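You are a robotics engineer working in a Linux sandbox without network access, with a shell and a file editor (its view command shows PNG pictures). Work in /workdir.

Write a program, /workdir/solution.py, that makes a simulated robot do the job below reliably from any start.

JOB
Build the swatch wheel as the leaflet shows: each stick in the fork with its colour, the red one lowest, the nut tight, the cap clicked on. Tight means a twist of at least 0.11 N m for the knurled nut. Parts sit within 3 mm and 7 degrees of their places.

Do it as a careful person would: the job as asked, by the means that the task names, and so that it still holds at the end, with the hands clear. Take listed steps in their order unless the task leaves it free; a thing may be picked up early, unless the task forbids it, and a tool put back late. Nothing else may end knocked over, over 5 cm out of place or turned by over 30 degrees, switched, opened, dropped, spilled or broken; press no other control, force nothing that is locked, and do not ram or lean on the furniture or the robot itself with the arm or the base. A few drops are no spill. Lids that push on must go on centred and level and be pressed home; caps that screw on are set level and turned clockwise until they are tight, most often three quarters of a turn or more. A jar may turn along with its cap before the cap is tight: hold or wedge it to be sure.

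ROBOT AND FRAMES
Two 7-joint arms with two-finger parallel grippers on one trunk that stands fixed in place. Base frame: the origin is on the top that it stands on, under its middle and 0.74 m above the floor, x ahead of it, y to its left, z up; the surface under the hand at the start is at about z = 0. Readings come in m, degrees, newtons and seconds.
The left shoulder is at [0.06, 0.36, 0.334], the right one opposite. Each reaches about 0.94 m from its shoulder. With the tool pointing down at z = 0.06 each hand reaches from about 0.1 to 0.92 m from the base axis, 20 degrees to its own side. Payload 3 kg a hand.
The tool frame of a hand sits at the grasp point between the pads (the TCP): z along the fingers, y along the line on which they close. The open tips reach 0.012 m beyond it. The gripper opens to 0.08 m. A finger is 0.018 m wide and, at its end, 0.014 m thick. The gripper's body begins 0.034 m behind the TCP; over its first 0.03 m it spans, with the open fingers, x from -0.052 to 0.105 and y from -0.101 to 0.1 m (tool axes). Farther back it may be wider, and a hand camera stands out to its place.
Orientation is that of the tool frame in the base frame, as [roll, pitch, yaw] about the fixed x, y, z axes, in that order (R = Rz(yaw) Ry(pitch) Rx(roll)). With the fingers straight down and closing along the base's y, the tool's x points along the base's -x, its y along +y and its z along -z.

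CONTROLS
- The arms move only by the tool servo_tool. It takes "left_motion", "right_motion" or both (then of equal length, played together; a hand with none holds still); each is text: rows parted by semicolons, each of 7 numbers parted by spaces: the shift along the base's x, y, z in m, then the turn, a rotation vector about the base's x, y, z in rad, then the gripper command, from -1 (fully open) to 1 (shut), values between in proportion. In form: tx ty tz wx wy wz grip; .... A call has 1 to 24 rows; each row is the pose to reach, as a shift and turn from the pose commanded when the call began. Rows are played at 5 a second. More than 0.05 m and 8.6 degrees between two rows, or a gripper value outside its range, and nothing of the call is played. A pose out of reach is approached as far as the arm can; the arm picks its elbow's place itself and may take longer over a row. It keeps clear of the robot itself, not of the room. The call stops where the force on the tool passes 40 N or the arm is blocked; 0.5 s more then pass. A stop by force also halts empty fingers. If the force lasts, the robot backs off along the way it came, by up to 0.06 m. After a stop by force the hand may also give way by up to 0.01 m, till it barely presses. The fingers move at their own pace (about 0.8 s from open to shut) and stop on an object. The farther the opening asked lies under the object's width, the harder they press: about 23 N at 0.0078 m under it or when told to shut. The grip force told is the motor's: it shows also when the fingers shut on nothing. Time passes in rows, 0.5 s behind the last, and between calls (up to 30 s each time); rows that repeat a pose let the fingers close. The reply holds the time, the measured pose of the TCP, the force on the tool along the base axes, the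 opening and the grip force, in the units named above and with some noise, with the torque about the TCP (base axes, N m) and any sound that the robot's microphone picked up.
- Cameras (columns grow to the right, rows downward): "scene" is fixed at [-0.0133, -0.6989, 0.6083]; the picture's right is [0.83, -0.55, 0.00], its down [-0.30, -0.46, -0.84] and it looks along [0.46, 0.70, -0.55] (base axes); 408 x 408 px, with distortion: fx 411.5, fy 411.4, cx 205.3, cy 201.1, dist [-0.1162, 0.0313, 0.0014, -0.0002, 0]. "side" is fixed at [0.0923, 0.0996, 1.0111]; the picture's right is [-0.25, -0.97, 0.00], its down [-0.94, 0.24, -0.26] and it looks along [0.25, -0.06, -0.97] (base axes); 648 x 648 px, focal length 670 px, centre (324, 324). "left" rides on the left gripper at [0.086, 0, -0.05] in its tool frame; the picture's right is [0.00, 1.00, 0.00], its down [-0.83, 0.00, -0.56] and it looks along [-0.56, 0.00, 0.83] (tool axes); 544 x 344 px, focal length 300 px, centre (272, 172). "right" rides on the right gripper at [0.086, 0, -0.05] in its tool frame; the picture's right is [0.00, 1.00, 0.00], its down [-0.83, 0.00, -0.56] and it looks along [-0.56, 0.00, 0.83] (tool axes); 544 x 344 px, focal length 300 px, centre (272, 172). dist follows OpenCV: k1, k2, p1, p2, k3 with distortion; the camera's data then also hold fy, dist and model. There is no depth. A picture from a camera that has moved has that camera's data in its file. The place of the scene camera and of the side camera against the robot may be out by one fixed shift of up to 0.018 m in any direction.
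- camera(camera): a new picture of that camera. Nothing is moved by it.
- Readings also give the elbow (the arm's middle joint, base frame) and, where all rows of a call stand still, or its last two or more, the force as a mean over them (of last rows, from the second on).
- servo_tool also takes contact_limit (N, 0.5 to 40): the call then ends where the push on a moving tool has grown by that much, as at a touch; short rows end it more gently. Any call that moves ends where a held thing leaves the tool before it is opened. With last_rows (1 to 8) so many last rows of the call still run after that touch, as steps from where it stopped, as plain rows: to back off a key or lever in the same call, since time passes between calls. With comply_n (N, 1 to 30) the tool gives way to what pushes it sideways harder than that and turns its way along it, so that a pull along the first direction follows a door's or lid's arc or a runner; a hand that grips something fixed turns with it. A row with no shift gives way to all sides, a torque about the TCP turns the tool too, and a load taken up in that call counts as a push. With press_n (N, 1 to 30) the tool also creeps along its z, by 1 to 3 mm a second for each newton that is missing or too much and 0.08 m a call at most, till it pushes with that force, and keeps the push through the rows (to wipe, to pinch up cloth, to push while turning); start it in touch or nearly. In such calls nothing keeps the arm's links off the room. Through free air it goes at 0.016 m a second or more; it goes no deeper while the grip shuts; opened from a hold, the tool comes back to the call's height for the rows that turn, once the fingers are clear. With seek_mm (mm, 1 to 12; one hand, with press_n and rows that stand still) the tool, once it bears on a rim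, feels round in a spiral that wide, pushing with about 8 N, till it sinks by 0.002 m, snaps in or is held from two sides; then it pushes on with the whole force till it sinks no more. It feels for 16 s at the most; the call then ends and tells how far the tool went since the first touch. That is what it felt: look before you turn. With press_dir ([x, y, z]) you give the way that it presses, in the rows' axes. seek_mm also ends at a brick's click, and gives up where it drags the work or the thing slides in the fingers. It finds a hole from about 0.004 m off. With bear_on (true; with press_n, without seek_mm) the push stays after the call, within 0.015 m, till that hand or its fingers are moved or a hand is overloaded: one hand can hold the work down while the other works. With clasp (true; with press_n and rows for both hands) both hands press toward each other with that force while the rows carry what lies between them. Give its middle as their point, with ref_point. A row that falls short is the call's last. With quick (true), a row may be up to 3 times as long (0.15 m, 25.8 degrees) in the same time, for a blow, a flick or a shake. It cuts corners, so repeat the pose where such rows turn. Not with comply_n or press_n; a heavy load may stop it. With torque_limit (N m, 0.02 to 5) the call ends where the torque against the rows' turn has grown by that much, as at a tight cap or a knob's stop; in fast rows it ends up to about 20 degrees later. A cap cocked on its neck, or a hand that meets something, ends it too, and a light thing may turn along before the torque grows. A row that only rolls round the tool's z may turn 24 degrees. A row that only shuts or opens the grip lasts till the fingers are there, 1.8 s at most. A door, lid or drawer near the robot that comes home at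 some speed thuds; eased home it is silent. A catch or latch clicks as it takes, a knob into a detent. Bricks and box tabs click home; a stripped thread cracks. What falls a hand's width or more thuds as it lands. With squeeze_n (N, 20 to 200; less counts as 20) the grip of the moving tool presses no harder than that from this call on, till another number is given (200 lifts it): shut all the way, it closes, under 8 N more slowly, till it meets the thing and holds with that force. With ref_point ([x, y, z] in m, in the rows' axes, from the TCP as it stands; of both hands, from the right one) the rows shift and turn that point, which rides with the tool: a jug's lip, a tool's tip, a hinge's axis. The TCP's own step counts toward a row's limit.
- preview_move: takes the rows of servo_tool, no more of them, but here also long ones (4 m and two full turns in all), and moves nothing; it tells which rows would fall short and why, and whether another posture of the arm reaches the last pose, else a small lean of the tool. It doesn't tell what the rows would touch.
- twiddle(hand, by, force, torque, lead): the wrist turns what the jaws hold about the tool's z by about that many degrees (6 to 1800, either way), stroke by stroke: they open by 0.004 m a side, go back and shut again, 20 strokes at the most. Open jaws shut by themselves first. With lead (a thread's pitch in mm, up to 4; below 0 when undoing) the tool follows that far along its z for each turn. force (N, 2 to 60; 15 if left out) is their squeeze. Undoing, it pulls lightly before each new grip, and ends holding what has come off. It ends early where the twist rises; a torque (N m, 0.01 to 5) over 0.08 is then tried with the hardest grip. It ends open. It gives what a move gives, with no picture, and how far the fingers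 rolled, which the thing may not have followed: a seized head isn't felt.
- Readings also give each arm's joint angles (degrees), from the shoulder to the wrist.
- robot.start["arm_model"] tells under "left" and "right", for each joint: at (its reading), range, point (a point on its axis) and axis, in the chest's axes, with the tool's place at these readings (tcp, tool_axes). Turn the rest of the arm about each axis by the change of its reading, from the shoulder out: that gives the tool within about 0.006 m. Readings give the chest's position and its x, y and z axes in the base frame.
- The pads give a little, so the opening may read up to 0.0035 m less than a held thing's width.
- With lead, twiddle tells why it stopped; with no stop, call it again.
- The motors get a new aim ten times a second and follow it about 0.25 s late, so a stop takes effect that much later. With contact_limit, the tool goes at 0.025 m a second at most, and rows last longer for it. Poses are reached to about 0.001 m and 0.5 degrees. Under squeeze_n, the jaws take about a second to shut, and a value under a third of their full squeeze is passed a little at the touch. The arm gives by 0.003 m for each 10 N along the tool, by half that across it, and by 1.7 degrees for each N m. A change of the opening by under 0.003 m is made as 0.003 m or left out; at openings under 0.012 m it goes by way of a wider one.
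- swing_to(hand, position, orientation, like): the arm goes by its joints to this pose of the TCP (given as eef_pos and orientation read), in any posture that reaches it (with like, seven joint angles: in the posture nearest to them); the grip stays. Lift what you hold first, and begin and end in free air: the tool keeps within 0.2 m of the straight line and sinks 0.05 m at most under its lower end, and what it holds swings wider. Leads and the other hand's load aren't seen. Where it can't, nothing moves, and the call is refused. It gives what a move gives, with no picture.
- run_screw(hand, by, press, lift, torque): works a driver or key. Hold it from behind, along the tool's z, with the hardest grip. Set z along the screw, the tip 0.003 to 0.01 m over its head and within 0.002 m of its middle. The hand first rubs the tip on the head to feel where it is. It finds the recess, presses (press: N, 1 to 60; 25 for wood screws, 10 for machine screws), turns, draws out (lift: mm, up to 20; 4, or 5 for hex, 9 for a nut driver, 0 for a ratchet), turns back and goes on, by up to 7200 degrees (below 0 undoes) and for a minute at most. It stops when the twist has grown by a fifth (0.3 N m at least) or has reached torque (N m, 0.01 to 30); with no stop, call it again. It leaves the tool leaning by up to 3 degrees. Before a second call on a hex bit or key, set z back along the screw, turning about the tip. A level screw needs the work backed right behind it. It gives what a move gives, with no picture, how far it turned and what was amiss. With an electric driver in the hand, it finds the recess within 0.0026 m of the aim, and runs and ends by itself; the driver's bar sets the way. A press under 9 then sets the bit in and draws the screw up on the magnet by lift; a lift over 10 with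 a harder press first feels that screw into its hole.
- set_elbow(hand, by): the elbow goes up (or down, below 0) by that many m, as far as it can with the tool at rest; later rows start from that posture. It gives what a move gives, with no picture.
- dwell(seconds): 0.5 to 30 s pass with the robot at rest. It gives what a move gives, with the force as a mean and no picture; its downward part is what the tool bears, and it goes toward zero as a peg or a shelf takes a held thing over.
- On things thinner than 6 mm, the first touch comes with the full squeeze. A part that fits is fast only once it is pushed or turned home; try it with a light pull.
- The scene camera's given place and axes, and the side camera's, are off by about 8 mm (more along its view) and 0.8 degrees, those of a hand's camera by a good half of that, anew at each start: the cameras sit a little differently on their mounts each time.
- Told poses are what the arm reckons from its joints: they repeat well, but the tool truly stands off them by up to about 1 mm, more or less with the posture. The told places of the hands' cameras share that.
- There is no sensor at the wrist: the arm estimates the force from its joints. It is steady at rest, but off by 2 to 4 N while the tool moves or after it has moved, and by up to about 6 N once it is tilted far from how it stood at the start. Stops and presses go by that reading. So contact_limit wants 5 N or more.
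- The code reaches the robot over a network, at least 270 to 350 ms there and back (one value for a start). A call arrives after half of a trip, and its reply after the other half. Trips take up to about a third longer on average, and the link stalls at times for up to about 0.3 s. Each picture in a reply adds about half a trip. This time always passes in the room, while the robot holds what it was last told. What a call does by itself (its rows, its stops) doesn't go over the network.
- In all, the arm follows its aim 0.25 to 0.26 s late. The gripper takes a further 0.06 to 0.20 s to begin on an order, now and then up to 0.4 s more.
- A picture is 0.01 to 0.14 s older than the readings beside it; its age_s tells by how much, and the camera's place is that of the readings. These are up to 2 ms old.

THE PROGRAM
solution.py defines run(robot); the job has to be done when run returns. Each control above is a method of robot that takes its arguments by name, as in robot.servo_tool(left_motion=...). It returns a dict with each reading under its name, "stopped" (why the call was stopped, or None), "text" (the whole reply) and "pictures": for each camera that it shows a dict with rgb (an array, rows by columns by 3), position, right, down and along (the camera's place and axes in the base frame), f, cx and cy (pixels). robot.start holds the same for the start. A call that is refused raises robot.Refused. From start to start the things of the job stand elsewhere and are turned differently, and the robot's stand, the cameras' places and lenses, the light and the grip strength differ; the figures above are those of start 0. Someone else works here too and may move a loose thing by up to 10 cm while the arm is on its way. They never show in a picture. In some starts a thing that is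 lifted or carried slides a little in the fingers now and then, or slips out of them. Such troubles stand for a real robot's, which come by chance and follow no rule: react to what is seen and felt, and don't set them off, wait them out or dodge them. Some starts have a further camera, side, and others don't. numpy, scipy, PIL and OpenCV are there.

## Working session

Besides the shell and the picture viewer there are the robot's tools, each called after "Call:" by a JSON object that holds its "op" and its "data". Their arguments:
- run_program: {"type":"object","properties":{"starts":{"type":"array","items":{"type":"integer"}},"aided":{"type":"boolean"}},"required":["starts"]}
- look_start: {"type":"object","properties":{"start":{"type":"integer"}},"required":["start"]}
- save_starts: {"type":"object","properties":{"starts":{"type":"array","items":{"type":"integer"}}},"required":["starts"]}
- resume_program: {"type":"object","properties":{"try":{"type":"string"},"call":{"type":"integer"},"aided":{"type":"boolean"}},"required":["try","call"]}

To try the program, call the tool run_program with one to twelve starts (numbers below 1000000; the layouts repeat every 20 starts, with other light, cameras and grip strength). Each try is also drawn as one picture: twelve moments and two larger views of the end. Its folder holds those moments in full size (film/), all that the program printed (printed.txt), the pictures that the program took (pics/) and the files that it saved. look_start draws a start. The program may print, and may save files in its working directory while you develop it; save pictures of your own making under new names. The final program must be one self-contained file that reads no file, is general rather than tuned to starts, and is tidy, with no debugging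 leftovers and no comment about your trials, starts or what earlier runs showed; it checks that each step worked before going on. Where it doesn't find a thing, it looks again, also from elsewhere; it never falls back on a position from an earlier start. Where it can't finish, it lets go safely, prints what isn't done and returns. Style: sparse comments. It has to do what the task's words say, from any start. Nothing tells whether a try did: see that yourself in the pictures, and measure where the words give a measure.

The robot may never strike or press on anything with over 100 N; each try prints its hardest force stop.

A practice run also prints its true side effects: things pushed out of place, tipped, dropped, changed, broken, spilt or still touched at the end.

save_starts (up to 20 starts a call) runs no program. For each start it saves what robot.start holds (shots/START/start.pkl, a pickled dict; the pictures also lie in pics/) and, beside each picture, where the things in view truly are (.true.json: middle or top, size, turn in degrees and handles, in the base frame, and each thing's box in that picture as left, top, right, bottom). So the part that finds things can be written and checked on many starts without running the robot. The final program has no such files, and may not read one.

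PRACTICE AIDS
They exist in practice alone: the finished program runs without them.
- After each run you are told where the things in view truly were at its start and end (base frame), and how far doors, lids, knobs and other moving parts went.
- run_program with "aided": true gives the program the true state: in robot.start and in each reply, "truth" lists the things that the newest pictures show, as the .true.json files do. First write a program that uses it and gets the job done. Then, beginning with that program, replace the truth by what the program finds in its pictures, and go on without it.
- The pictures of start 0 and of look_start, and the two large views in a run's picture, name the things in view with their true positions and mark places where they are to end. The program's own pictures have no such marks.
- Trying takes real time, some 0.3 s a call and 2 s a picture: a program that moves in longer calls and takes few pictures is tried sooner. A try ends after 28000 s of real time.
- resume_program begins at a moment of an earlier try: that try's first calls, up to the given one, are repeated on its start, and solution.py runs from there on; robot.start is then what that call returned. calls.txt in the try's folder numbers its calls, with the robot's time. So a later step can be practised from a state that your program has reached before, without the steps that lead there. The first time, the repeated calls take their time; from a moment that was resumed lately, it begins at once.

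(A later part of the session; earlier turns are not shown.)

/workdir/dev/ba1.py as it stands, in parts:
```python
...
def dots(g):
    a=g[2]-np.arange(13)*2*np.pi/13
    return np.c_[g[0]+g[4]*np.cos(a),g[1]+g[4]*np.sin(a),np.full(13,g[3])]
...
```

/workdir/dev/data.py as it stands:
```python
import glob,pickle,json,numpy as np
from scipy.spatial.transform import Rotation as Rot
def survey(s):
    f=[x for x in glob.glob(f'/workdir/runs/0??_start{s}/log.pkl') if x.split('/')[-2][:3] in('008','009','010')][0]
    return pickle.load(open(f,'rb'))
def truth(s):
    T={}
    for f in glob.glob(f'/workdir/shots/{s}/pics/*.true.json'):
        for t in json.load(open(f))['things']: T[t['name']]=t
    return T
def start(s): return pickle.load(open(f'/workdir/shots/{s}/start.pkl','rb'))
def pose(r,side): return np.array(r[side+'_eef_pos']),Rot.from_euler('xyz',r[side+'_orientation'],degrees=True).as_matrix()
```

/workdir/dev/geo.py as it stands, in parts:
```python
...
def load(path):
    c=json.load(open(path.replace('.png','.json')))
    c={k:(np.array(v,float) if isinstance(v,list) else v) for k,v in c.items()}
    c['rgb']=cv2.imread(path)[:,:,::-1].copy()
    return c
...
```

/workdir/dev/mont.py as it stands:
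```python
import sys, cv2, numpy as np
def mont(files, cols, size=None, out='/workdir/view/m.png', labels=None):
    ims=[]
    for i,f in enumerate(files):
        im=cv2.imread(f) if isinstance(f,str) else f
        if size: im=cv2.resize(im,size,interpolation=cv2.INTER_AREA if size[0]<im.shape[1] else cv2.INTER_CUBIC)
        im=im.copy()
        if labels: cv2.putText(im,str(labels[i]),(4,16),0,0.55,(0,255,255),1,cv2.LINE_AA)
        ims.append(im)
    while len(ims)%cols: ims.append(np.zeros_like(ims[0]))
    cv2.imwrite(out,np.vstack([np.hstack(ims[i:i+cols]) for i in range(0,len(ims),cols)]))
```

View /workdir/view/a.png

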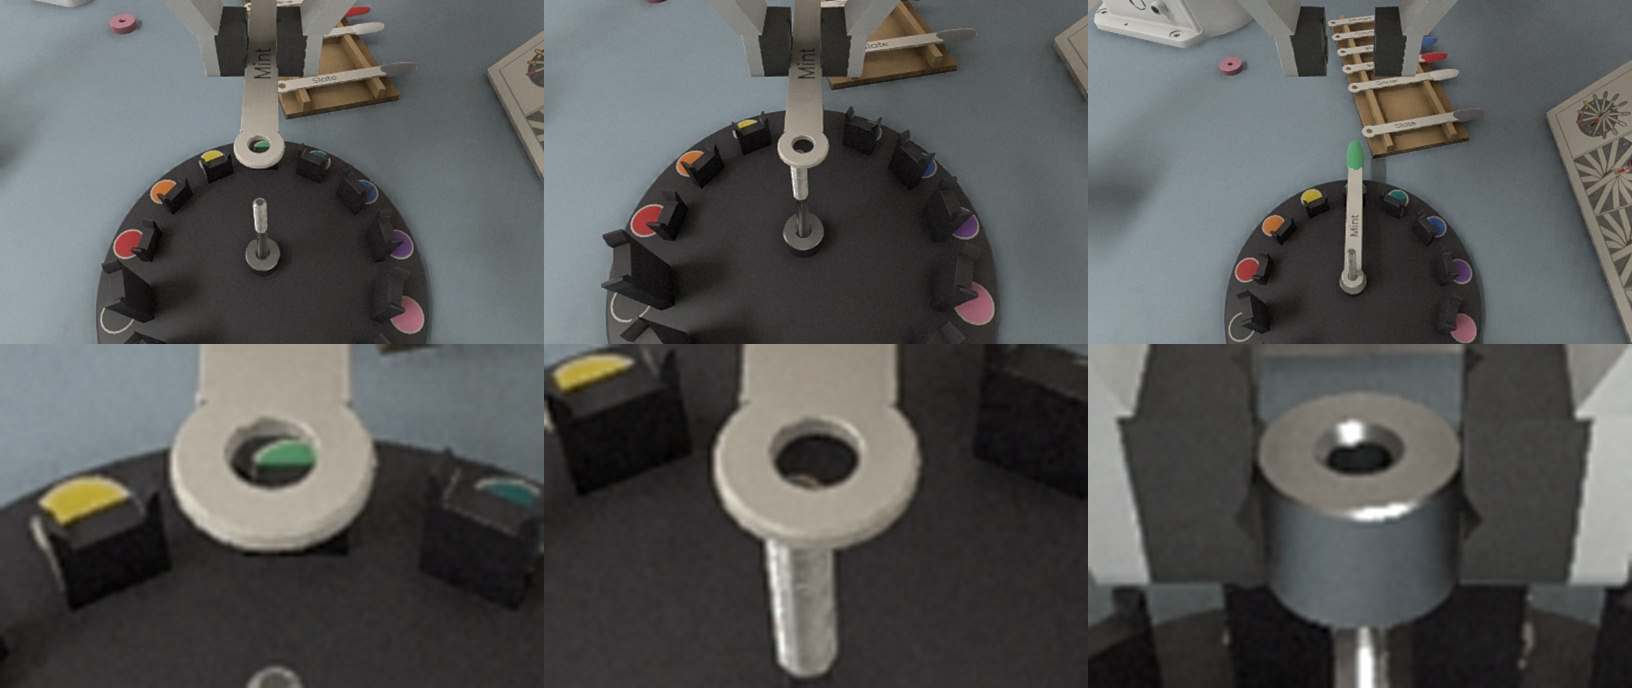

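```bash
mkdir -p /workdir/src; cd /workdir
cat > src/1_head.py <<'E'
"""Builds the swatch wheel: collar, thirteen sticks, washer, nut and cap."""
import itertools

import cv2
import numpy as np
from scipy.optimize import least_squares, linear_sum_assignment
from scipy.spatial.transform import Rotation

# Lengths are in m and angles in degrees. Poses are 4 x 4 matrices in the robot's base frame.
COLOURS = {
    'red': (.80, .17, .19), 'orange': (1.06, .56, .24), 'yellow': (1.05, .92, .22),
    'green': (.38, .80, .52), 'teal': (.17, .50, .55), 'blue': (.24, .40, .92),
    'purple': (.62, .30, .82), 'pink': (1.08, .58, .76), 'white': (1.0, 1.0, 1.0),
    'beige': (.92, .78, .58), 'brown': (.52, .34, .26), 'grey': (.52, .54, .58),
    'black': (.17, .17, .19)}
ORDER = list(COLOURS)
TABLE_TINT = np.array([0.84, 1.02, 1.17])

PLATE_TOP, PLATE_R, DOT_CIRCLE, DOT_R = 0.012, 0.0883, 0.0773, 0.0088
PIN_TOP, FORK_R, FORK_STEP = 0.078, 0.064, 360 / 13
STICK_T, STICK_W, RING_R, HOLE_R, TIP_END = 0.002, 0.011, 0.0068, 0.0031, 0.118
RACK_LEVEL, FIRST_LEVEL = 0.017, 0.025
FINGER_TIP = 0.012


def shift(x=0.0, y=0.0, z=0.0):
    T = np.eye(4)
    T[:3, 3] = x, y, z
    return T


def spin(vector):
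    T = np.eye(4)
    T[:3, :3] = cv2.Rodrigues(np.asarray(vector, float))[0]
    return T


def turn(axis, degrees):
    return spin(np.eye(3)['xyz'.index(axis)] * np.radians(degrees))


def placed(point, yaw=0.0):
    return shift(*point) @ turn('z', yaw)


def pointing_down(lean=0.0):
    """Tool axes with the camera toward -x; a positive lean tips the hand toward +x."""
    return turn('y', 180 + lean)


def nudged(T, step):
    return T @ shift(*step[:3]) @ spin(step[3:6])


def rotvec(T):
    return Rotation.from_matrix(T[:3, :3]).as_rotvec()


def yaw_of(T):
    return np.degrees(np.arctan2(T[1, 0], T[0, 0]))


def apply(T, points):
    return np.asarray(points, float) @ T[:3, :3].T + T[:3, 3]


def length(v):
    return np.linalg.norm(v, axis=-1)


def apart(A, B):
    return float(length(A[:2, 3] - B[:2, 3]))


def wrap(degrees):
    return (degrees + 180) % 360 - 180


def grid(*axes):
    return np.array(list(itertools.product(*axes)), float)


inv = np.linalg.inv


class Trouble(Exception):
    """A step did not work out; it may be tried again."""


E
cat > src/2_view.py <<'E'
class View:
    """A picture of a hand camera, with the tool's pose at that moment."""

    def __init__(self, picture, arm):
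        self.arm, self.tool, self.width = arm, arm.pose.copy(), arm.width
        self.rgb = np.asarray(picture['rgb'], np.float32)
        self.focal = np.array([picture['f'], picture.get('fy') or picture['f']], float)
        self.centre = np.array([picture['cx'], picture['cy']], float) - 0.5
        self.dist = np.array(picture['dist'] if picture.get('dist') is not None else np.zeros(5), float)
        self.size = np.array(self.rgb.shape[1::-1])

    @property
    def camera(self):
        return self.tool @ self.arm.mount

    @property
    def eye(self):
        return self.camera[:3, 3]

    def project(self, points):
        P = apply(inv(self.camera), points)
        xy = np.clip(P[..., :2] / np.maximum(P[..., 2:], 1e-3), -20, 20)
        if self.dist.any():
            k1, k2, p1, p2, k3 = self.dist
            r2 = np.minimum((xy ** 2).sum(-1, keepdims=True), 1.5)
            xy = xy * (1 + r2 * (k1 + r2 * (k2 + r2 * k3)) + 2 * (xy @ [[p2], [p1]])) + r2 * [p2, p1]
        return xy * self.focal + self.centre

    def image(self, blur=0.0):
        """The picture with the camera's colour cast taken out."""
        rgb = self.rgb * self.arm.gains
        return cv2.GaussianBlur(rgb, (0, 0), blur) if blur > 0.3 else rgb

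    def open_area(self):
        """1 where the fingers are not in the way."""
        mask = np.ones(self.rgb.shape[:2], np.float32)
        w = self.width / 2
        for side in (-1, 1):
            corners = np.vstack([grid((-0.0105, 0.0105), (w - 0.0005, w + 0.016), [0.013]),
                                 grid((-0.012, 0.012), (w - 0.0005, w + 0.034), [-0.035])])
            uv = self.project(apply(self.tool, corners * [1, side, 1]))
            hull = cv2.convexHull(uv.round().astype(np.int32))
            cv2.fillConvexPoly(mask, hull, 0)
            cv2.polylines(mask, [hull], True, 0, self.arm.finger_margin)
        mask[:3] = mask[-3:] = mask[:, :3] = mask[:, -3:] = 0
        return mask

    def colours(self, points, blur=0.0):
        """The colours at these points, and whether they are in sight."""
        uv = self.project(points)
        return sample(self.image(blur), uv), sample(self.open_area(), uv) > 0.5

    def plan(self, z, cell):
        """The picture laid out on the level z: its points, their colours and which are in sight."""
        axis = self.camera[:3, 2]
        height = self.eye[2] - z
        middle = self.eye[:2] + axis[:2] * height / max(-axis[2], 0.5)
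        low = np.maximum(middle - 1.4 * height, (-0.15, -0.72))
        high = np.minimum(middle + 1.4 * height, (0.85, 0.82))
        x, y = np.meshgrid(np.arange(low[0], high[0], cell), np.arange(low[1], high[1], cell), indexing='ij')
        points = np.stack([x, y, np.full_like(x, z)], -1)
        return (points,) + self.colours(points, 0.4 * cell * self.focal[0] / height)


def sample(image, uv):
    flat = uv.reshape(-1, 2).astype(np.float32)
    rows = np.zeros((len(flat) // 1024 + 1, 1024, 2), np.float32)
    rows.reshape(-1, 2)[:len(flat)] = flat
    values = cv2.remap(image, rows, None, cv2.INTER_LINEAR).reshape(-1, *image.shape[2:])
    return values[:len(flat)].reshape(uv.shape[:-1] + image.shape[2:])


# An outline is an array of rows: a point, the direction across the edge, and a sign that is
# 1 where it gets darker in that direction, -1 where it gets lighter and 0 where either may be.
def circle(radius, z, sign=0, count=40, centre=(0, 0)):
    a = (np.arange(count) + 0.5) * 2 * np.pi / count
    out = np.c_[np.cos(a), np.sin(a), np.zeros(count)]
    return np.c_[out * radius + [*centre, z], out, np.full(count, sign)]


def silhouette(radius, low, high, eye, sign=0, count=40, bore=False):
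    """The rim of an upright cylinder, or of a bore, as it shows against what lies behind."""
    rows = circle(radius, high, sign, count)
    facing = ((eye - rows[:, :3]) * rows[:, 3:6]).sum(1) > 0
    rows[facing != bore, 2] = low
    return rows


def image_edges(view, T, outline, up=(0, 0, 1)):
    """Pixels and unit normals of an outline in the picture."""
    P, out = outline[:, :3], outline[:, 3:6]
    along = np.cross(up, out)
    along[length(along) < 1e-6] = 1, 0, 0
    uv, a, b = (view.project(apply(T, P + 1e-4 * d)) for d in (0, along, out))
    normal = (a - uv)[:, ::-1] * [1, -1]
    normal *= (np.sign((normal * (b - uv)).sum(1)) / np.maximum(length(normal), 1e-9))[:, None]
    return uv, normal


def contrast(inner, outer, sign):
    step = np.log((inner + 25) / (outer + 25))
    return np.where(sign == 0, length(step) / np.sqrt(3), sign * step.mean(-1))


def outline_scores(view, outline, poses, blur=0.8):
    """How well the picture shows the outline at each of these poses, from 0 to 1."""
    image, clear = view.image(blur), view.open_area()
    normal = image_edges(view, poses[len(poses) // 2], outline)[1] * (0.6 + blur)
    poses = np.asarray(poses)
    uv = view.project(np.einsum('nij,mj->nmi', poses[:, :3, :3], outline[:, :3]) + poses[:, None, :3, 3])
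    step = contrast(sample(image, uv - normal), sample(image, uv + normal), outline[:, 6])
    return (np.tanh(step / 0.2) * sample(clear, uv)).mean(1)


def fit_outline(view, outline_from, start, spread, reaches):
    """Fits a pose to the picture's edges, in ever narrower searches (pixels).

    Gives the pose and the share of the outline in sight that was met.
    """
    image, clear = view.image(0.6), view.open_area()
    scale = np.r_[spread[:3], np.radians(spread[3:]), 0.3]
    x, share = np.zeros(7), 0.0
    for reach in reaches:
        T = nudged(start, x * scale)
        outline = outline_from(T)
        uv, normal = image_edges(view, T, outline)
        seen = sample(clear, uv) > 0.5
        if seen.sum() < 12:
            return T, 0.0
        outline, uv, normal = outline[seen], uv[seen], normal[seen]
        steps = np.arange(-reach - 1, reach + 1.1, 0.5)
        spots = uv[:, None] + steps[:, None] * normal[:, None]
        beside = normal[:, None, ::-1] * [0.8, -0.8]
        profile = sum(sample(image, spots + k * beside) for k in (-1, 0, 1)) / 3
        sign = outline[:, 6]
        drop = profile[:, :-2] - profile[:, 2:]
        slope = np.where(sign[:, None] == 0, length(drop) / np.sqrt(3), sign[:, None] * drop.mean(-1))
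        left, mid, right = slope[:, :-2], slope[:, 1:-1], slope[:, 2:]
        peaks = np.where((mid >= left) & (mid > right), mid, 0)
        best = (peaks * np.exp(-(steps[2:-2] / reach) ** 2)).argmax(1)
        left, mid, right, peak = (a[np.arange(len(best)), best] for a in (left, mid, right, peaks))
        offset = steps[2:-2][best] + 0.25 * np.clip((right - left) / np.maximum(2 * mid - left - right, 1e-6), -1, 1)
        target = (uv * normal).sum(1) + offset
        trust = np.clip((peak - 1.5) / 6, 0, 1)

        def misses(x):
            pixels = view.project(apply(nudged(start, x * scale), outline[:, :3]))
            return (pixels * normal).sum(1) + sign * x[6] * scale[6] - target

        tolerance = max(0.35, 0.2 * reach)
        for _ in range(4):
            miss = misses(x)
            J = np.array([misses(x + 1e-3 * e) - miss for e in np.eye(7)]).T / 1e-3
            weight = trust / (1 + (miss / tolerance) ** 2) / (2 * tolerance) ** 2
            x = x - np.linalg.solve(J.T @ (J * weight[:, None]) + np.eye(7), J.T @ (weight * miss) + x)
        share = float((trust * (abs(misses(x)) < 0.9)).mean())
    return nudged(start, x * scale), share


E
cat > src/3_things.py <<'E'
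def fork_yaw(k):
    return -k * FORK_STEP


def seat(k):
    """The place of stick k in the base's frame, whose x points at the red fork."""
    return placed((0, 0, FIRST_LEVEL + k * STICK_T), fork_yaw(k))


DOTS = np.array([apply(turn('z', fork_yaw(k)), (DOT_CIRCLE, 0, PLATE_TOP)) for k in range(13)])


def behind_stick(points, eye, stick):
    P, e = apply(inv(stick), points), apply(inv(stick), eye)
    hit = P + (e - P) * (P[:, 2] / (P[:, 2] - e[2]))[:, None]
    return (P[:, 2] < 0) & (abs(hit[:, 1]) < 0.009) & (hit[:, 0] > -0.01) & (hit[:, 0] < TIP_END)


def behind_forks(points, eye):
    heights = np.arange(0.0, 0.05, 0.002)
    P = points[:, None] + (eye - points)[:, None] * (heights[:, None] / (eye - points)[:, None, 2:])
    steps = -np.degrees(np.arctan2(P[..., 1], P[..., 0])) / FORK_STEP
    radius = length(P[..., :2])
    return ((abs(radius - FORK_R) < 0.0042) & (abs(steps - steps.round()) < 0.41) &
            (P[..., 2] < FIRST_LEVEL + 0.0105 + steps.round() % 13 * STICK_T)).any(1)


def base_outline(view, T, sticks):
    eye = apply(inv(T), view.eye)
    rows = np.vstack([silhouette(PLATE_R, 0.0, PLATE_TOP, eye, -1, 160)] +
                     [circle(DOT_R, PLATE_TOP, 1, 28, dot[:2]) for dot in DOTS])
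    hidden = behind_forks(rows[:, :3], eye)
    for stick in sticks:
        hidden |= behind_stick(apply(T, rows[:, :3]), view.eye, stick)
    return rows[~hidden]


def fit_base(view, guess, sticks=(), loose=False):
    """The base's pose from its rim and dots, with the given sticks in front of them."""
    spread = (0.01, 0.01, 0.01, 1.5, 1.5, 4) if loose else (0.005, 0.005, 0.001, 0.15, 0.15, 3)
    return fit_outline(view, lambda T: base_outline(view, T, sticks), guess, spread, (8, 5, 3, 2, 1.5))


def disc_mean(image, outer, inner=0.0, weights=None):
    n = int(np.ceil(outer))
    r = np.hypot(*np.mgrid[-n:n + 1, -n:n + 1])
    kernel = ((r <= outer) & (r >= inner)).astype(np.float32)
    kernel /= kernel.sum()
    if weights is None:
        return cv2.filter2D(image, -1, kernel)
    return cv2.filter2D(image * weights, -1, kernel) / np.maximum(cv2.filter2D(weights, -1, kernel), 0.02)


def peaks_of(score, floor, radius, most):
    score, found = score.copy(), []
    while len(found) < most and score.max() > floor:
        i, j = np.unravel_index(score.argmax(), score.shape)
        found.append((i, j))
        cv2.circle(score, (int(j), int(i)), int(radius), float(floor) - 1, -1)
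    return found


def find_base(view):
    """The base anywhere in the picture: a dark plate with the ring of coloured dots."""
    cell = 0.003
    points, rgb, seen = view.plan(PLATE_TOP, cell)
    light, seen = np.log(rgb.mean(-1) + 10), seen.astype(np.float32)
    score = (disc_mean(light, 0.11 / cell, 0.094 / cell, seen) - disc_mean(light, 0.086 / cell, 0, seen))
    score *= disc_mean(seen, 0.088 / cell) > 0.6
    wanted = np.log(np.array(list(COLOURS.values())) + 0.05)
    wanted -= wanted.mean(0)
    rings = np.array([apply(turn('z', yaw), DOTS * [1.03, 1.03, 0]) for yaw in range(0, 360, 3)])
    best = 0.55, None
    for i, j in peaks_of(score, 0.15, 0.08 / cell, 3):
        centres = points[i, j] + grid(*[np.arange(-0.012, 0.013, 0.003)] * 2, [0])
        colours, shown = view.colours(centres[:, None, None] + rings, 1.0)
        got = np.log(colours + 10)
        got = (got - (got * shown[..., None]).sum(2, keepdims=True) /
               np.maximum(shown.sum(2), 1)[..., None, None]) * shown[..., None]
        match = (got * wanted).sum((2, 3)) / np.sqrt((got ** 2).sum((2, 3)) * (wanted ** 2).sum() + 1e-6)
        c, a = np.unravel_index(match.argmax(), match.shape)
        if match[c, a] > best[0]:
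            best = match[c, a], placed((*centres[c, :2], 0), 3 * a)
    return best[1]


def stick_outline(eye, tip=True):
    """In the stick's frame: the origin is in the hole, x runs toward the coloured tip."""
    half = STICK_T / 2 - 0.0002
    ring = silhouette(RING_R, -half, half, eye, 1, 44)
    rows = [ring[ring[:, 0] < 0.003], silhouette(HOLE_R, -half, half, eye, -1, 24, bore=True)]
    xs = np.arange(0.008, 0.08, 0.004)
    for side in (-1, 1):
        z = -half if side * eye[1] > STICK_W / 2 else half
        rows.append(grid(xs, [side * STICK_W / 2], [z], [0], [side], [0], [1]))
    if tip:
        oval = circle(1.0, 0.001, 0, 28)
        oval[:, :2] = oval[:, :2] * [0.019, 0.0072] + [TIP_END - 0.019, 0]
        oval[:, 3:5] *= [0.0072 / 0.019, 1]
        rows.append(oval[oval[:, 0] > 0.088])
    return np.vstack(rows)


def fit_stick(view, guess, spread, reaches=(4, 3, 2, 1.5), tip=True):
    return fit_outline(view, lambda T: stick_outline(apply(inv(T), view.eye), tip), guess, spread, reaches)


def tip_colour(view, stick):
    """The tip's colour against the shaft's white, or None where it is out of sight."""
    tip, seen = view.colours(apply(stick, grid(np.arange(0.092, 0.111, 0.002), (-0.002, 0, 0.002), [0.002])))
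    shaft, shown = view.colours(apply(stick, grid(np.arange(0.01, 0.08, 0.002), (-0.002, 0, 0.002), [0.001])))
    if seen.mean() < 0.5 or shown.mean() < 0.3:
        return None
    return np.median(tip[seen], 0) / np.percentile(shaft[shown], 65, axis=0)


def colour_gaps(colour):
    step = np.log((colour + 0.15) / (np.array(list(COLOURS.values())) + 0.15))
    return length(step - 0.4 * step.mean(1, keepdims=True))


def find_sticks(view, level=RACK_LEVEL):
    """Sticks lying about level in the picture: (pose, tip colour, share of the outline met)."""
    cell = 0.0015
    points, rgb, seen = view.plan(level, cell)
    white = np.log(rgb.min(-1) + 20).astype(np.float32)
    seen = seen.astype(np.float32)
    white = np.where(seen > 0, white, np.median(white[seen > 0]))
    u, v = np.mgrid[-26:27, -26:27] * cell
    score, angle = np.zeros_like(white), np.zeros_like(white)
    for yaw in range(0, 180, 6):
        c, s = np.cos(np.radians(yaw)), np.sin(np.radians(yaw))
        band = np.clip((0.004 - abs(v * c - u * s)) / cell, 0, 1) * (abs(u * c + v * s) < 0.036)
        mean = cv2.filter2D(white, -1, (band / band.sum()).astype(np.float32))
        flanks = [cv2.warpAffine(mean, np.array([[1, 0, d * c], [0, 1, -d * s]]), mean.shape[::-1],
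                                 borderMode=cv2.BORDER_REPLICATE) for d in (-0.011 / cell, 0.011 / cell)]
        ridge = mean - np.maximum(*flanks)
        angle[ridge > score] = yaw
        score = np.maximum(score, ridge)
    score *= seen
    found = []
    for i, j in peaks_of(score, 0.1, 0.015 / cell, 60):
        if any(behind_stick(points[i, j][None] - [0, 0, 0.01], points[i, j] + [0, 0, 1], s[0])[0] for s in found):
            continue
        trials = []
        for yaw in (angle[i, j], angle[i, j] + 180):
            line = placed(points[i, j], yaw)
            poses = [line @ turn('z', a) @ shift(x) for x in np.arange(-0.08, -0.01, 0.001) for a in (-2, 0, 2)]
            scores = outline_scores(view, stick_outline(apply(inv(line), view.eye)), poses)
            trials.append((scores.max(), poses[scores.argmax()]))
        best, guess = max(trials, key=lambda t: t[0])
        if best < 0.3:
            continue
        stick, share = fit_stick(view, guess, (0.003, 0.003, 0.0007, 0.3, 0.5, 3), (3, 2, 1.5))
        colour = tip_colour(view, stick)
        if share > 0.55 and colour is not None:
            found.append((stick, colour, share))
    return found


E
cat > dev/off.py <<'E'
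import sys,glob,pickle,time,types; sys.path.insert(0,'/workdir/dev')
import numpy as np, cv2
for f in sorted(glob.glob('/workdir/src/[1-8]*.py')): exec(compile(open(f).read(),f,'exec'))
from data import survey,truth,start
from mont import mont
np.set_printoptions(precision=2,suppress=True,linewidth=170)
def told_pose(r,side):
    T=shift(*r[side+'_eef_pos']); T[:3,:3]=Rotation.from_euler('xyz',r[side+'_orientation'],degrees=True).as_matrix(); return T
def told_cam(p):
    T=shift(*p['position']); T[:3,:3]=Rotation.from_matrix(np.c_[p['right'],p['down'],p['along']]).as_matrix(); return T
def old_views(log):
    arms={}; out=[]
    for l in log:
        side=l['side']; pic=l['pic'] if 'pic' in l else l['pictures'][side]; T=told_pose(l['arm'],side)
        if side not in arms:
            m=np.median(pic['rgb'].reshape(-1,3),0)/TABLE_TINT
            arms[side]=types.SimpleNamespace(mount=inv(T)@told_cam(pic),gains=(m.mean()/m).astype('float32'),finger_margin=50,side=side)
        a=arms[side]; a.pose=T; a.width=l['arm'][side+'_gripper_width']; out.append(View(pic,a))
    return out
def draw(view,items,k=1,crop=None,rot=True):
    im=cv2.resize((255*(np.clip(view.image(),0,255)/255)**.8).astype('uint8')[:,:,::-1],None,fx=k,fy=k,interpolation=cv2.INTER_CUBIC)
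    for P,col in items:
        for u,v in (view.project(P)+.5)*k-.5:
            if 0<=u<im.shape[1]-1 and 0<=v<im.shape[0]-1: im[int(round(v)),int(round(u))]=col
    if crop is not None:
        u,v=((view.project(np.array(crop[0]))+.5)*k).astype(int); im=cv2.getRectSubPix(im,crop[1],(float(u),float(v)))
    return cv2.rotate(im,cv2.ROTATE_180) if rot else im
E
cat > dev/t1.py <<'E'
from off import *
rows=[]; cols={}
for s in range(20):
    V=old_views(survey(s)); T=truth(s); line=[]
    t=time.time()
    for v in V:
        b=find_base(v)
        if b is None: line.append('-'); continue
        b,sh=fit_base(v,b,loose=True); line.append('%.0f,%.0f,%.0f y%.0f s%.2f'%(*b[:3,3]*1e3,yaw_of(b),sh))
    t1=time.time()-t; t=time.time()
    st=[]
    for v in V[:2]:
        F=find_sticks(v); good=0; bad=0
        for P,c,sh in F:
            m=apply(P,(0.0555,0,0)); d,n=min((length(m[:2]-np.array(t['centre'][:2])),n) for n,t in T.items() if 'stick' in n)
            if d<0.02 and abs(wrap(yaw_of(P)-T[n]['yaw']))<5: good+=1; cols.setdefault(n.split()[0],[]).append(c)
            else: bad+=1
        st.append((good,bad,round(min([f[2] for f in F]+[1]),2)))
    print(s,' | '.join(line[:3]+line[4:5]),st,'%.1f %.1f'%(t1,time.time()-t))
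for n in ORDER: c=np.array(cols[n]); print(n,len(c),np.median(c,0),c.std(0),sum(ORDER[colour_gaps(x).argmin()]!=n for x in c))
E
cd dev && python3 t1.py
```

```text
0 321,8,-4 y180 s0.98 | 318,-5,10 y180 s0.99 | 320,5,-4 y180 s1.00 | 318,-2,7 y-180 s1.00 [(7, 1, 0.58), (6, 0, 0.98)] 0.9 2.9
1 372,-95,16 y180 s0.96 | 374,-104,9 y180 s0.99 | 371,-98,14 y180 s0.94 | 371,-101,9 y180 s1.00 [(4, 2, 0.56), (6, 2, 0.56)] 0.8 3.1
2 259,-86,9 y-10 s0.13 | 315,-151,2 y-180 s0.92 | 315,-150,7 y180 s0.99 | 316,-148,3 y-180 s0.92 [(2, 5, 0.56), (8, 0, 0.94)] 0.8 3.3
3 364,-45,-0 y179 s0.99 | 366,-52,9 y180 s0.98 | 367,-48,-1 y179 s1.00 | 364,-49,10 y-180 s0.99 [(7, 0, 0.98), (6, 0, 0.97)] 0.7 2.3
4 319,-41,12 y-180 s0.98 | 323,-55,9 y-180 s0.99 | 317,-45,14 y-180 s1.00 | 323,-51,10 y-180 s1.00 [(7, 1, 0.64), (6, 2, 0.58)] 0.7 2.3
5 320,235,-8 y-51 s0.09 | 330,-105,12 y-180 s0.92 | 323,-104,17 y-179 s1.00 | 330,-101,12 y-180 s0.93 [(6, 2, 0.56), (4, 3, 0.58)] 0.7 2.4
6 396,184,-11 y-72 s0.12 | 360,-147,9 y180 s0.98 | 367,-149,8 y-180 s1.00 | 361,-144,11 y-180 s1.00 [(5, 2, 0.58), (8, 1, 0.6)] 0.8 2.4
7 350,236,-14 y-81 s0.09 | 323,-149,5 y-180 s0.99 | 318,-144,-4 y-180 s0.99 | 322,-144,5 y-180 s1.00 [(7, 0, 0.95), (7, 0, 0.93)] 0.7 2.4
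8 372,-44,7 y-180 s0.96 | 370,-64,-0 y180 s1.00 | 370,-48,5 y-180 s0.97 | 368,-60,3 y-180 s1.00 [(7, 0, 0.97), (7, 3, 0.55)] 0.7 2.4
9 317,-89,10 y-9 s0.24 | 324,-106,10 y-180 s0.99 | 318,-101,7 y-180 s0.97 | 326,-102,13 y-179 s1.00 [(5, 1, 0.59), (7, 0, 0.92)] 0.7 2.4
10 374,-39,-13 y180 s0.99 | 366,-59,11 y180 s1.00 | 373,-43,-9 y180 s1.00 | 366,-56,13 y-180 s1.00 [(7, 1, 0.59), (6, 2, 0.55)] 0.7 2.5
11 371,-49,8 y-180 s0.98 | 366,-56,10 y180 s1.00 | 369,-53,9 y-180 s0.99 | 365,-52,11 y180 s1.00 [(6, 3, 0.56), (6, 0, 0.97)] 0.7 2.5
12 378,-5,-0 y-171 s0.27 | 364,-2,-1 y180 s0.99 | 363,-0,8 y-179 s1.00 | 362,1,-0 y-180 s1.00 [(7, 0, 0.98), (6, 0, 0.97)] 0.7 2.2
13 324,51,7 y-180 s1.00 | 321,39,6 y180 s1.00 | 322,48,5 y-180 s1.00 | 319,42,9 y180 s1.00 [(8, 1, 0.56), (6, 0, 0.99)] 0.6 2.1
14 370,156,16 y-180 s0.90 | 395,-91,-8 y73 s0.13 | 368,152,16 y-180 s0.93 | 367,146,15 y-180 s1.00 [(11, 0, 0.88), (6, 0, 0.92)] 0.6 2.1
15 344,182,-12 y-62 s0.11 | 366,-152,5 y180 s0.84 | 369,-148,3 y-179 s0.97 | 363,-148,7 y180 s0.86 [(4, 4, 0.58), (9, 0, 0.89)] 0.7 2.1
16 369,-92,-1 y-19 s0.17 | 371,-150,15 y-180 s0.96 | 375,-150,10 y180 s1.00 | 371,-147,14 y-180 s0.96 [(6, 1, 0.6), (8, 2, 0.6)] 0.7 1.9
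17 374,54,-8 y-180 s0.98 | 374,35,2 y180 s0.99 | 373,49,-10 y-180 s0.99 | 372,38,4 y-180 s1.00 [(7, 1, 0.62), (6, 0, 0.97)] 0.6 2.1
18 469,66,-5 y92 s0.32 | 371,-153,20 y-180 s0.99 | 368,-143,1 y-180 s0.98 | 371,-149,23 y-180 s1.00 [(2, 1, 0.56), (9, 0, 0.89)] 0.6 3.2
19 355,251,-8 y-56 s0.11 | 279,-103,5 y-180 s0.95 | 266,-91,4 y180 s0.98 | 279,-98,5 y-180 s0.96 [(7, 1, 0.6), (7, 0, 0.89)] 0.7 2.2
red 18 [0.82 0.21 0.22] [0.02 0.01 0.01] 0
orange 20 [1.05 0.59 0.27] [0.09 0.06 0.04] 0
yellow 19 [1.01 0.91 0.28] [0.03 0.03 0.02] 0
green 19 [0.37 0.77 0.55] [0.01 0.02 0.02] 0
teal 21 [0.2  0.58 0.62] [0.02 0.04 0.04] 0
blue 17 [0.29 0.47 0.9 ] [0.02 0.02 0.02] 0
purple 22 [0.6  0.4  0.87] [0.05 0.04 0.09] 0
pink 20 [0.99 0.61 0.79] [0.06 0.04 0.06] 0
white 19 [1.   1.04 1.06] [0.02 0.02 0.02] 0
beige 20 [0.89 0.78 0.61] [0.06 0.06 0.05] 0
brown 17 [0.46 0.32 0.26] [0.01 0.01 0.01] 0
grey 25 [0.46 0.49 0.54] [0.02 0.02 0.02] 0
black 19 [0.2  0.2  0.21] [0.03 0.02 0.03] 0
```

```bash
cd /workdir; python3 - <<'E'
import re
s=open('src/1_head.py').read()
a=s.index("COLOURS = {"); b=s.index("ORDER =")
s=s[:a]+'''COLOURS = {
    'red': (.82, .20, .21), 'orange': (1.05, .58, .26), 'yellow': (1.01, .91, .27),
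    'green': (.37, .77, .55), 'teal': (.19, .57, .61), 'blue': (.28, .46, .90),
    'purple': (.60, .39, .87), 'pink': (1.0, .61, .79), 'white': (1.0, 1.04, 1.06),
    'beige': (.89, .78, .61), 'brown': (.46, .32, .26), 'grey': (.46, .49, .54),
    'black': (.19, .19, .20)}
'''+s[b:]
open('src/1_head.py','w').write(s)
s=open('src/3_things.py').read()
s=s.replace("share > 0.55 and","share > 0.78 and")
s+='''def find_blobs(view):
    """Small things on the bare top: their places, and their colours against the top's (logarithms)."""
    cell = 0.0015
    points, rgb, seen = view.plan(0.009, cell)
    log = np.log(rgb + 10)
    tint = log - log.mean(-1, keepdims=True)
    table = np.log(TABLE_TINT) - np.log(TABLE_TINT).mean()
    bare = (seen & (length(cv2.GaussianBlur(tint, (0, 0), 1) - table) < 0.13)).astype(np.float32)
    around = np.dstack([disc_mean(log[..., c], 0.03 / cell, 0.018 / cell, bare) for c in range(3)])
    step = disc_mean(log, 0.007 / cell) - around
    light = step.mean(-1)
    score = length(step - light[..., None]) + 0.3 * abs(light)
    score *= (disc_mean(bare, 0.026 / cell, 0.018 / cell) > 0.6) & (disc_mean(seen.astype(np.float32), 0.012 / cell) > 0.99)
    return [(points[i, j], step[i, j]) for i, j in peaks_of(score, 0.08, 0.02 / cell, 25)]


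'''
open('src/3_things.py','w').write(s)
E
cat > dev/t2.py <<'E'
from off import *
st={}; ims=[]; labs=[]
for s in range(20):
    V=old_views(survey(s)); T=truth(s); got=set()
    for vi,v in enumerate(V):
        for p,c in find_blobs(v):
            d,n=min((length(p[:2]-np.array(t['centre'][:2])),n) for n,t in T.items() if 'stick' not in n)
            if d>0.025:
                if min(length(p[:2]-apply(placed(t['centre'],t['yaw']),(0.045,0,0))[:2]) for n,t in T.items() if 'stick' in n)<0.03: n='tip'
                else:
                    n='other'
                    if vi in(0,1,2) and 0<p[0]<0.7 and abs(p[1])<0.6: ims.append(draw(v,[],2,(p,(64,64)))); labs.append('%d'%s); st.setdefault('o',[]).append(c)
            st.setdefault(n,[]).append(c); got.add(n)
    print(s,[ (n,T[n]['centre']) for n in T if 'stick' not in n and n not in got],end='')
for n,c in st.items():
    c=np.array(c); f=np.c_[c[:,0]-c[:,1],c[:,1]-c[:,2],c.mean(1)]
    print('\n',n,len(c),np.percentile(f,0,axis=0),np.percentile(f,5,axis=0),np.median(f,0),np.percentile(f,95,axis=0),f.max(0),end='')
mont(ims[:200],20,None,'/workdir/view/a.png',labs)
E
cd dev && python3 t2.py
```

```text
0 []1 []2 []3 []4 [('hub collar', [0.193, -0.135, 0.006])]5 []6 []7 []8 []9 []10 [('hub collar', [0.241, 0.186, 0.006])]11 []12 []13 []14 []15 []16 []17 []18 []19 [('knurled nut', [0.035, -0.198, 0.006])]
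 tip 989 [-0.71 -0.56 -0.95] [-0.54 -0.47 -0.75] [ 0.22  0.1  -0.15] [1.08 0.96 0.47] [1.24 1.09 0.65]
 o 906 [-0.72 -0.44 -1.57] [-0.26 -0.01 -0.91] [ 0.12  0.07 -0.41] [0.53 0.53 0.43] [1.2  0.96 0.89]
 other 1775 [-0.72 -0.47 -1.57] [-0.24 -0.01 -0.87] [ 0.11  0.06 -0.38] [0.45 0.4  0.42] [1.27 0.96 0.89]
 hub washer 81 [ 0.08 -0.06 -0.53] [ 0.15 -0.05 -0.41] [ 0.52 -0.03 -0.06] [ 0.55 -0.01  0.06] [0.57 0.01 0.17]
 knurled nut 90 [ 0.02  0.01 -0.79] [ 0.05  0.06 -0.65] [ 0.35  0.71 -0.34] [0.41 0.79 0.26] [0.43 0.81 0.48]
 hub collar 41 [ 0.01  0.01 -0.73] [ 0.03  0.02 -0.62] [ 0.13  0.1  -0.4 ] [ 0.14  0.11 -0.15] [0.14 0.11 0.26]
```

View /workdir/view/a.png

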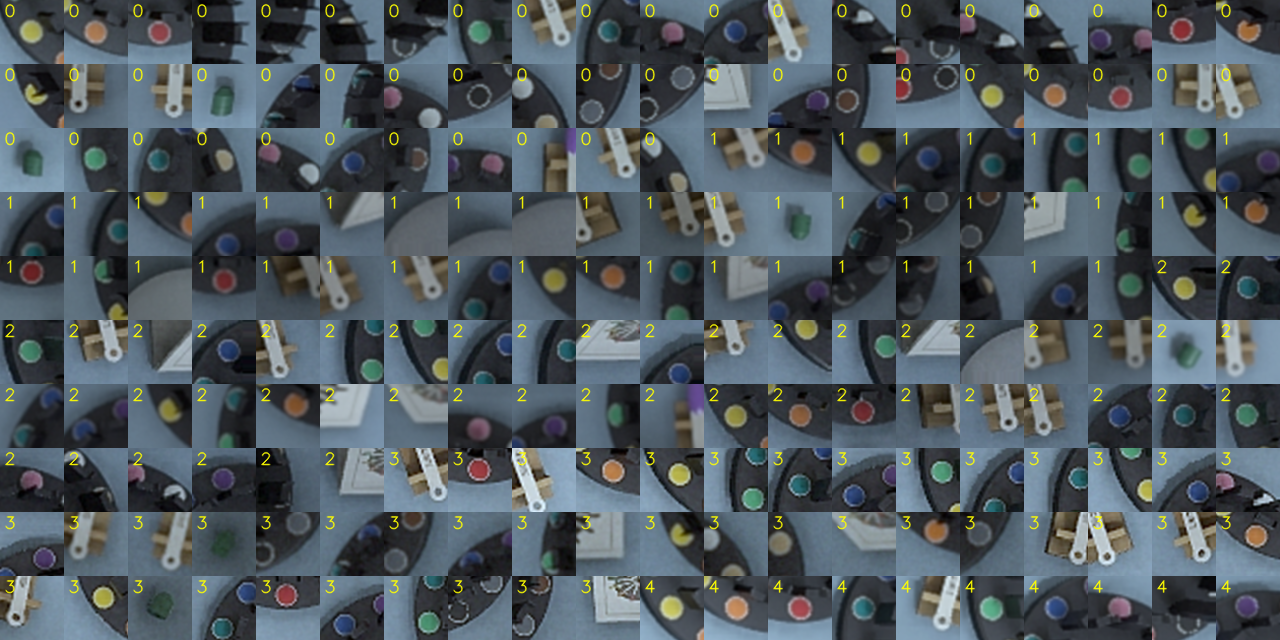

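```bash
cd /workdir; cat > dev/t3.py <<'E'
from off import *
log=pickle.load(open('/workdir/runs/005_start0/explore1.pkl','rb'))
V=old_views([l for l in log[:15]])
g,h,dt,_=pickle.load(open('/workdir/dev/ba1.pkl','rb'))
V[0].arm.mount=nudged(V[0].arm.mount,h); V[0].arm.finger_margin=6
for v in V[:13]:
    b,sh=fit_base(v,find_base(v)); print(b[:3,3]*1e3,yaw_of(b),sh,end=';')
v=V[13]; print(v.eye)
bl=[b for b in find_blobs(v) if b[1][0]-b[1][1]<-0.1]; print(bl)
p=bl[0][0]
ims=[]
for z in (0.0085,):
    x,y=np.meshgrid(np.arange(-.02,.02,.00008),np.arange(-.02,.02,.00008),indexing='ij')
    im=v.colours(np.stack([x+p[0],y+p[1],np.full_like(x,z)],-1))[0][:,:,::-1]; im=(255*(np.clip(im,0,255)/255)**.6).astype('uint8'); im[::62,::4]=255; im[::4,::62]=255; ims.append(im)
L=cv2.imread(sorted(glob.glob('/workdir/runs/003_start0/pics/*.png'))[0])
cv2.imwrite('/workdir/view/a.png',np.hstack(ims))
E
cd dev; python3 t3.py; ls ../runs/003_start0/pics
```

```text
[318.71 -18.67  -0.39] 27.802252174260385 0.17280356480380682;[331.79 -10.     0.12] 42.118644093328044 0.09416639762924024;[333.19   8.86  -0.25] -93.09100904651434 0.07462718441922178;[319.73   1.01  -0.48] -179.79661898419891 0.8947368421052632;[319.37   0.35  -0.23] -179.7869937453746 0.8888888888888888;[322.84  -1.58   0.2 ] 110.19094796019888 0.1665742575437173;[319.48  -1.    -0.18] -179.7946874739324 0.8885657082243663;[320.4   -1.2   -0.66] -179.8007437502879 0.9325842696629213;[318.96  -9.95   0.35] 21.38957955816993 0.16762947066102604;[318.98  -0.73  -0.06] -179.868147899551 0.9936708860759493;[320.08   0.71  -0.05] -179.93811754656997 1.0;[406.65 -14.2    0.02] 137.66818732308803 0.06971719189295693;[316.83   9.72  -0.64] -19.394201103780325 0.08827052153776747;[ 0.14 -0.17  0.12]
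[(array([ 0.17, -0.12,  0.01]), array([-0.74, -0.41, -0.75], dtype=float32))]
000_left.json
000_left.png
000_right.json
000_right.png
000_scene.json
000_scene.png
000_side.json
000_side.png
003_right.json
003_right.png
006_right.json
006_right.png
008_right.json
008_right.png
010_right.json
010_right.png
013_right.json
013_right.png
015_right.json
015_right.png
019_right.json
019_right.png
021_right.json
021_right.png
023_right.json
023_right.png
026_right.json
026_right.png
028_right.json
028_right.png
030_right.json
030_right.png
```

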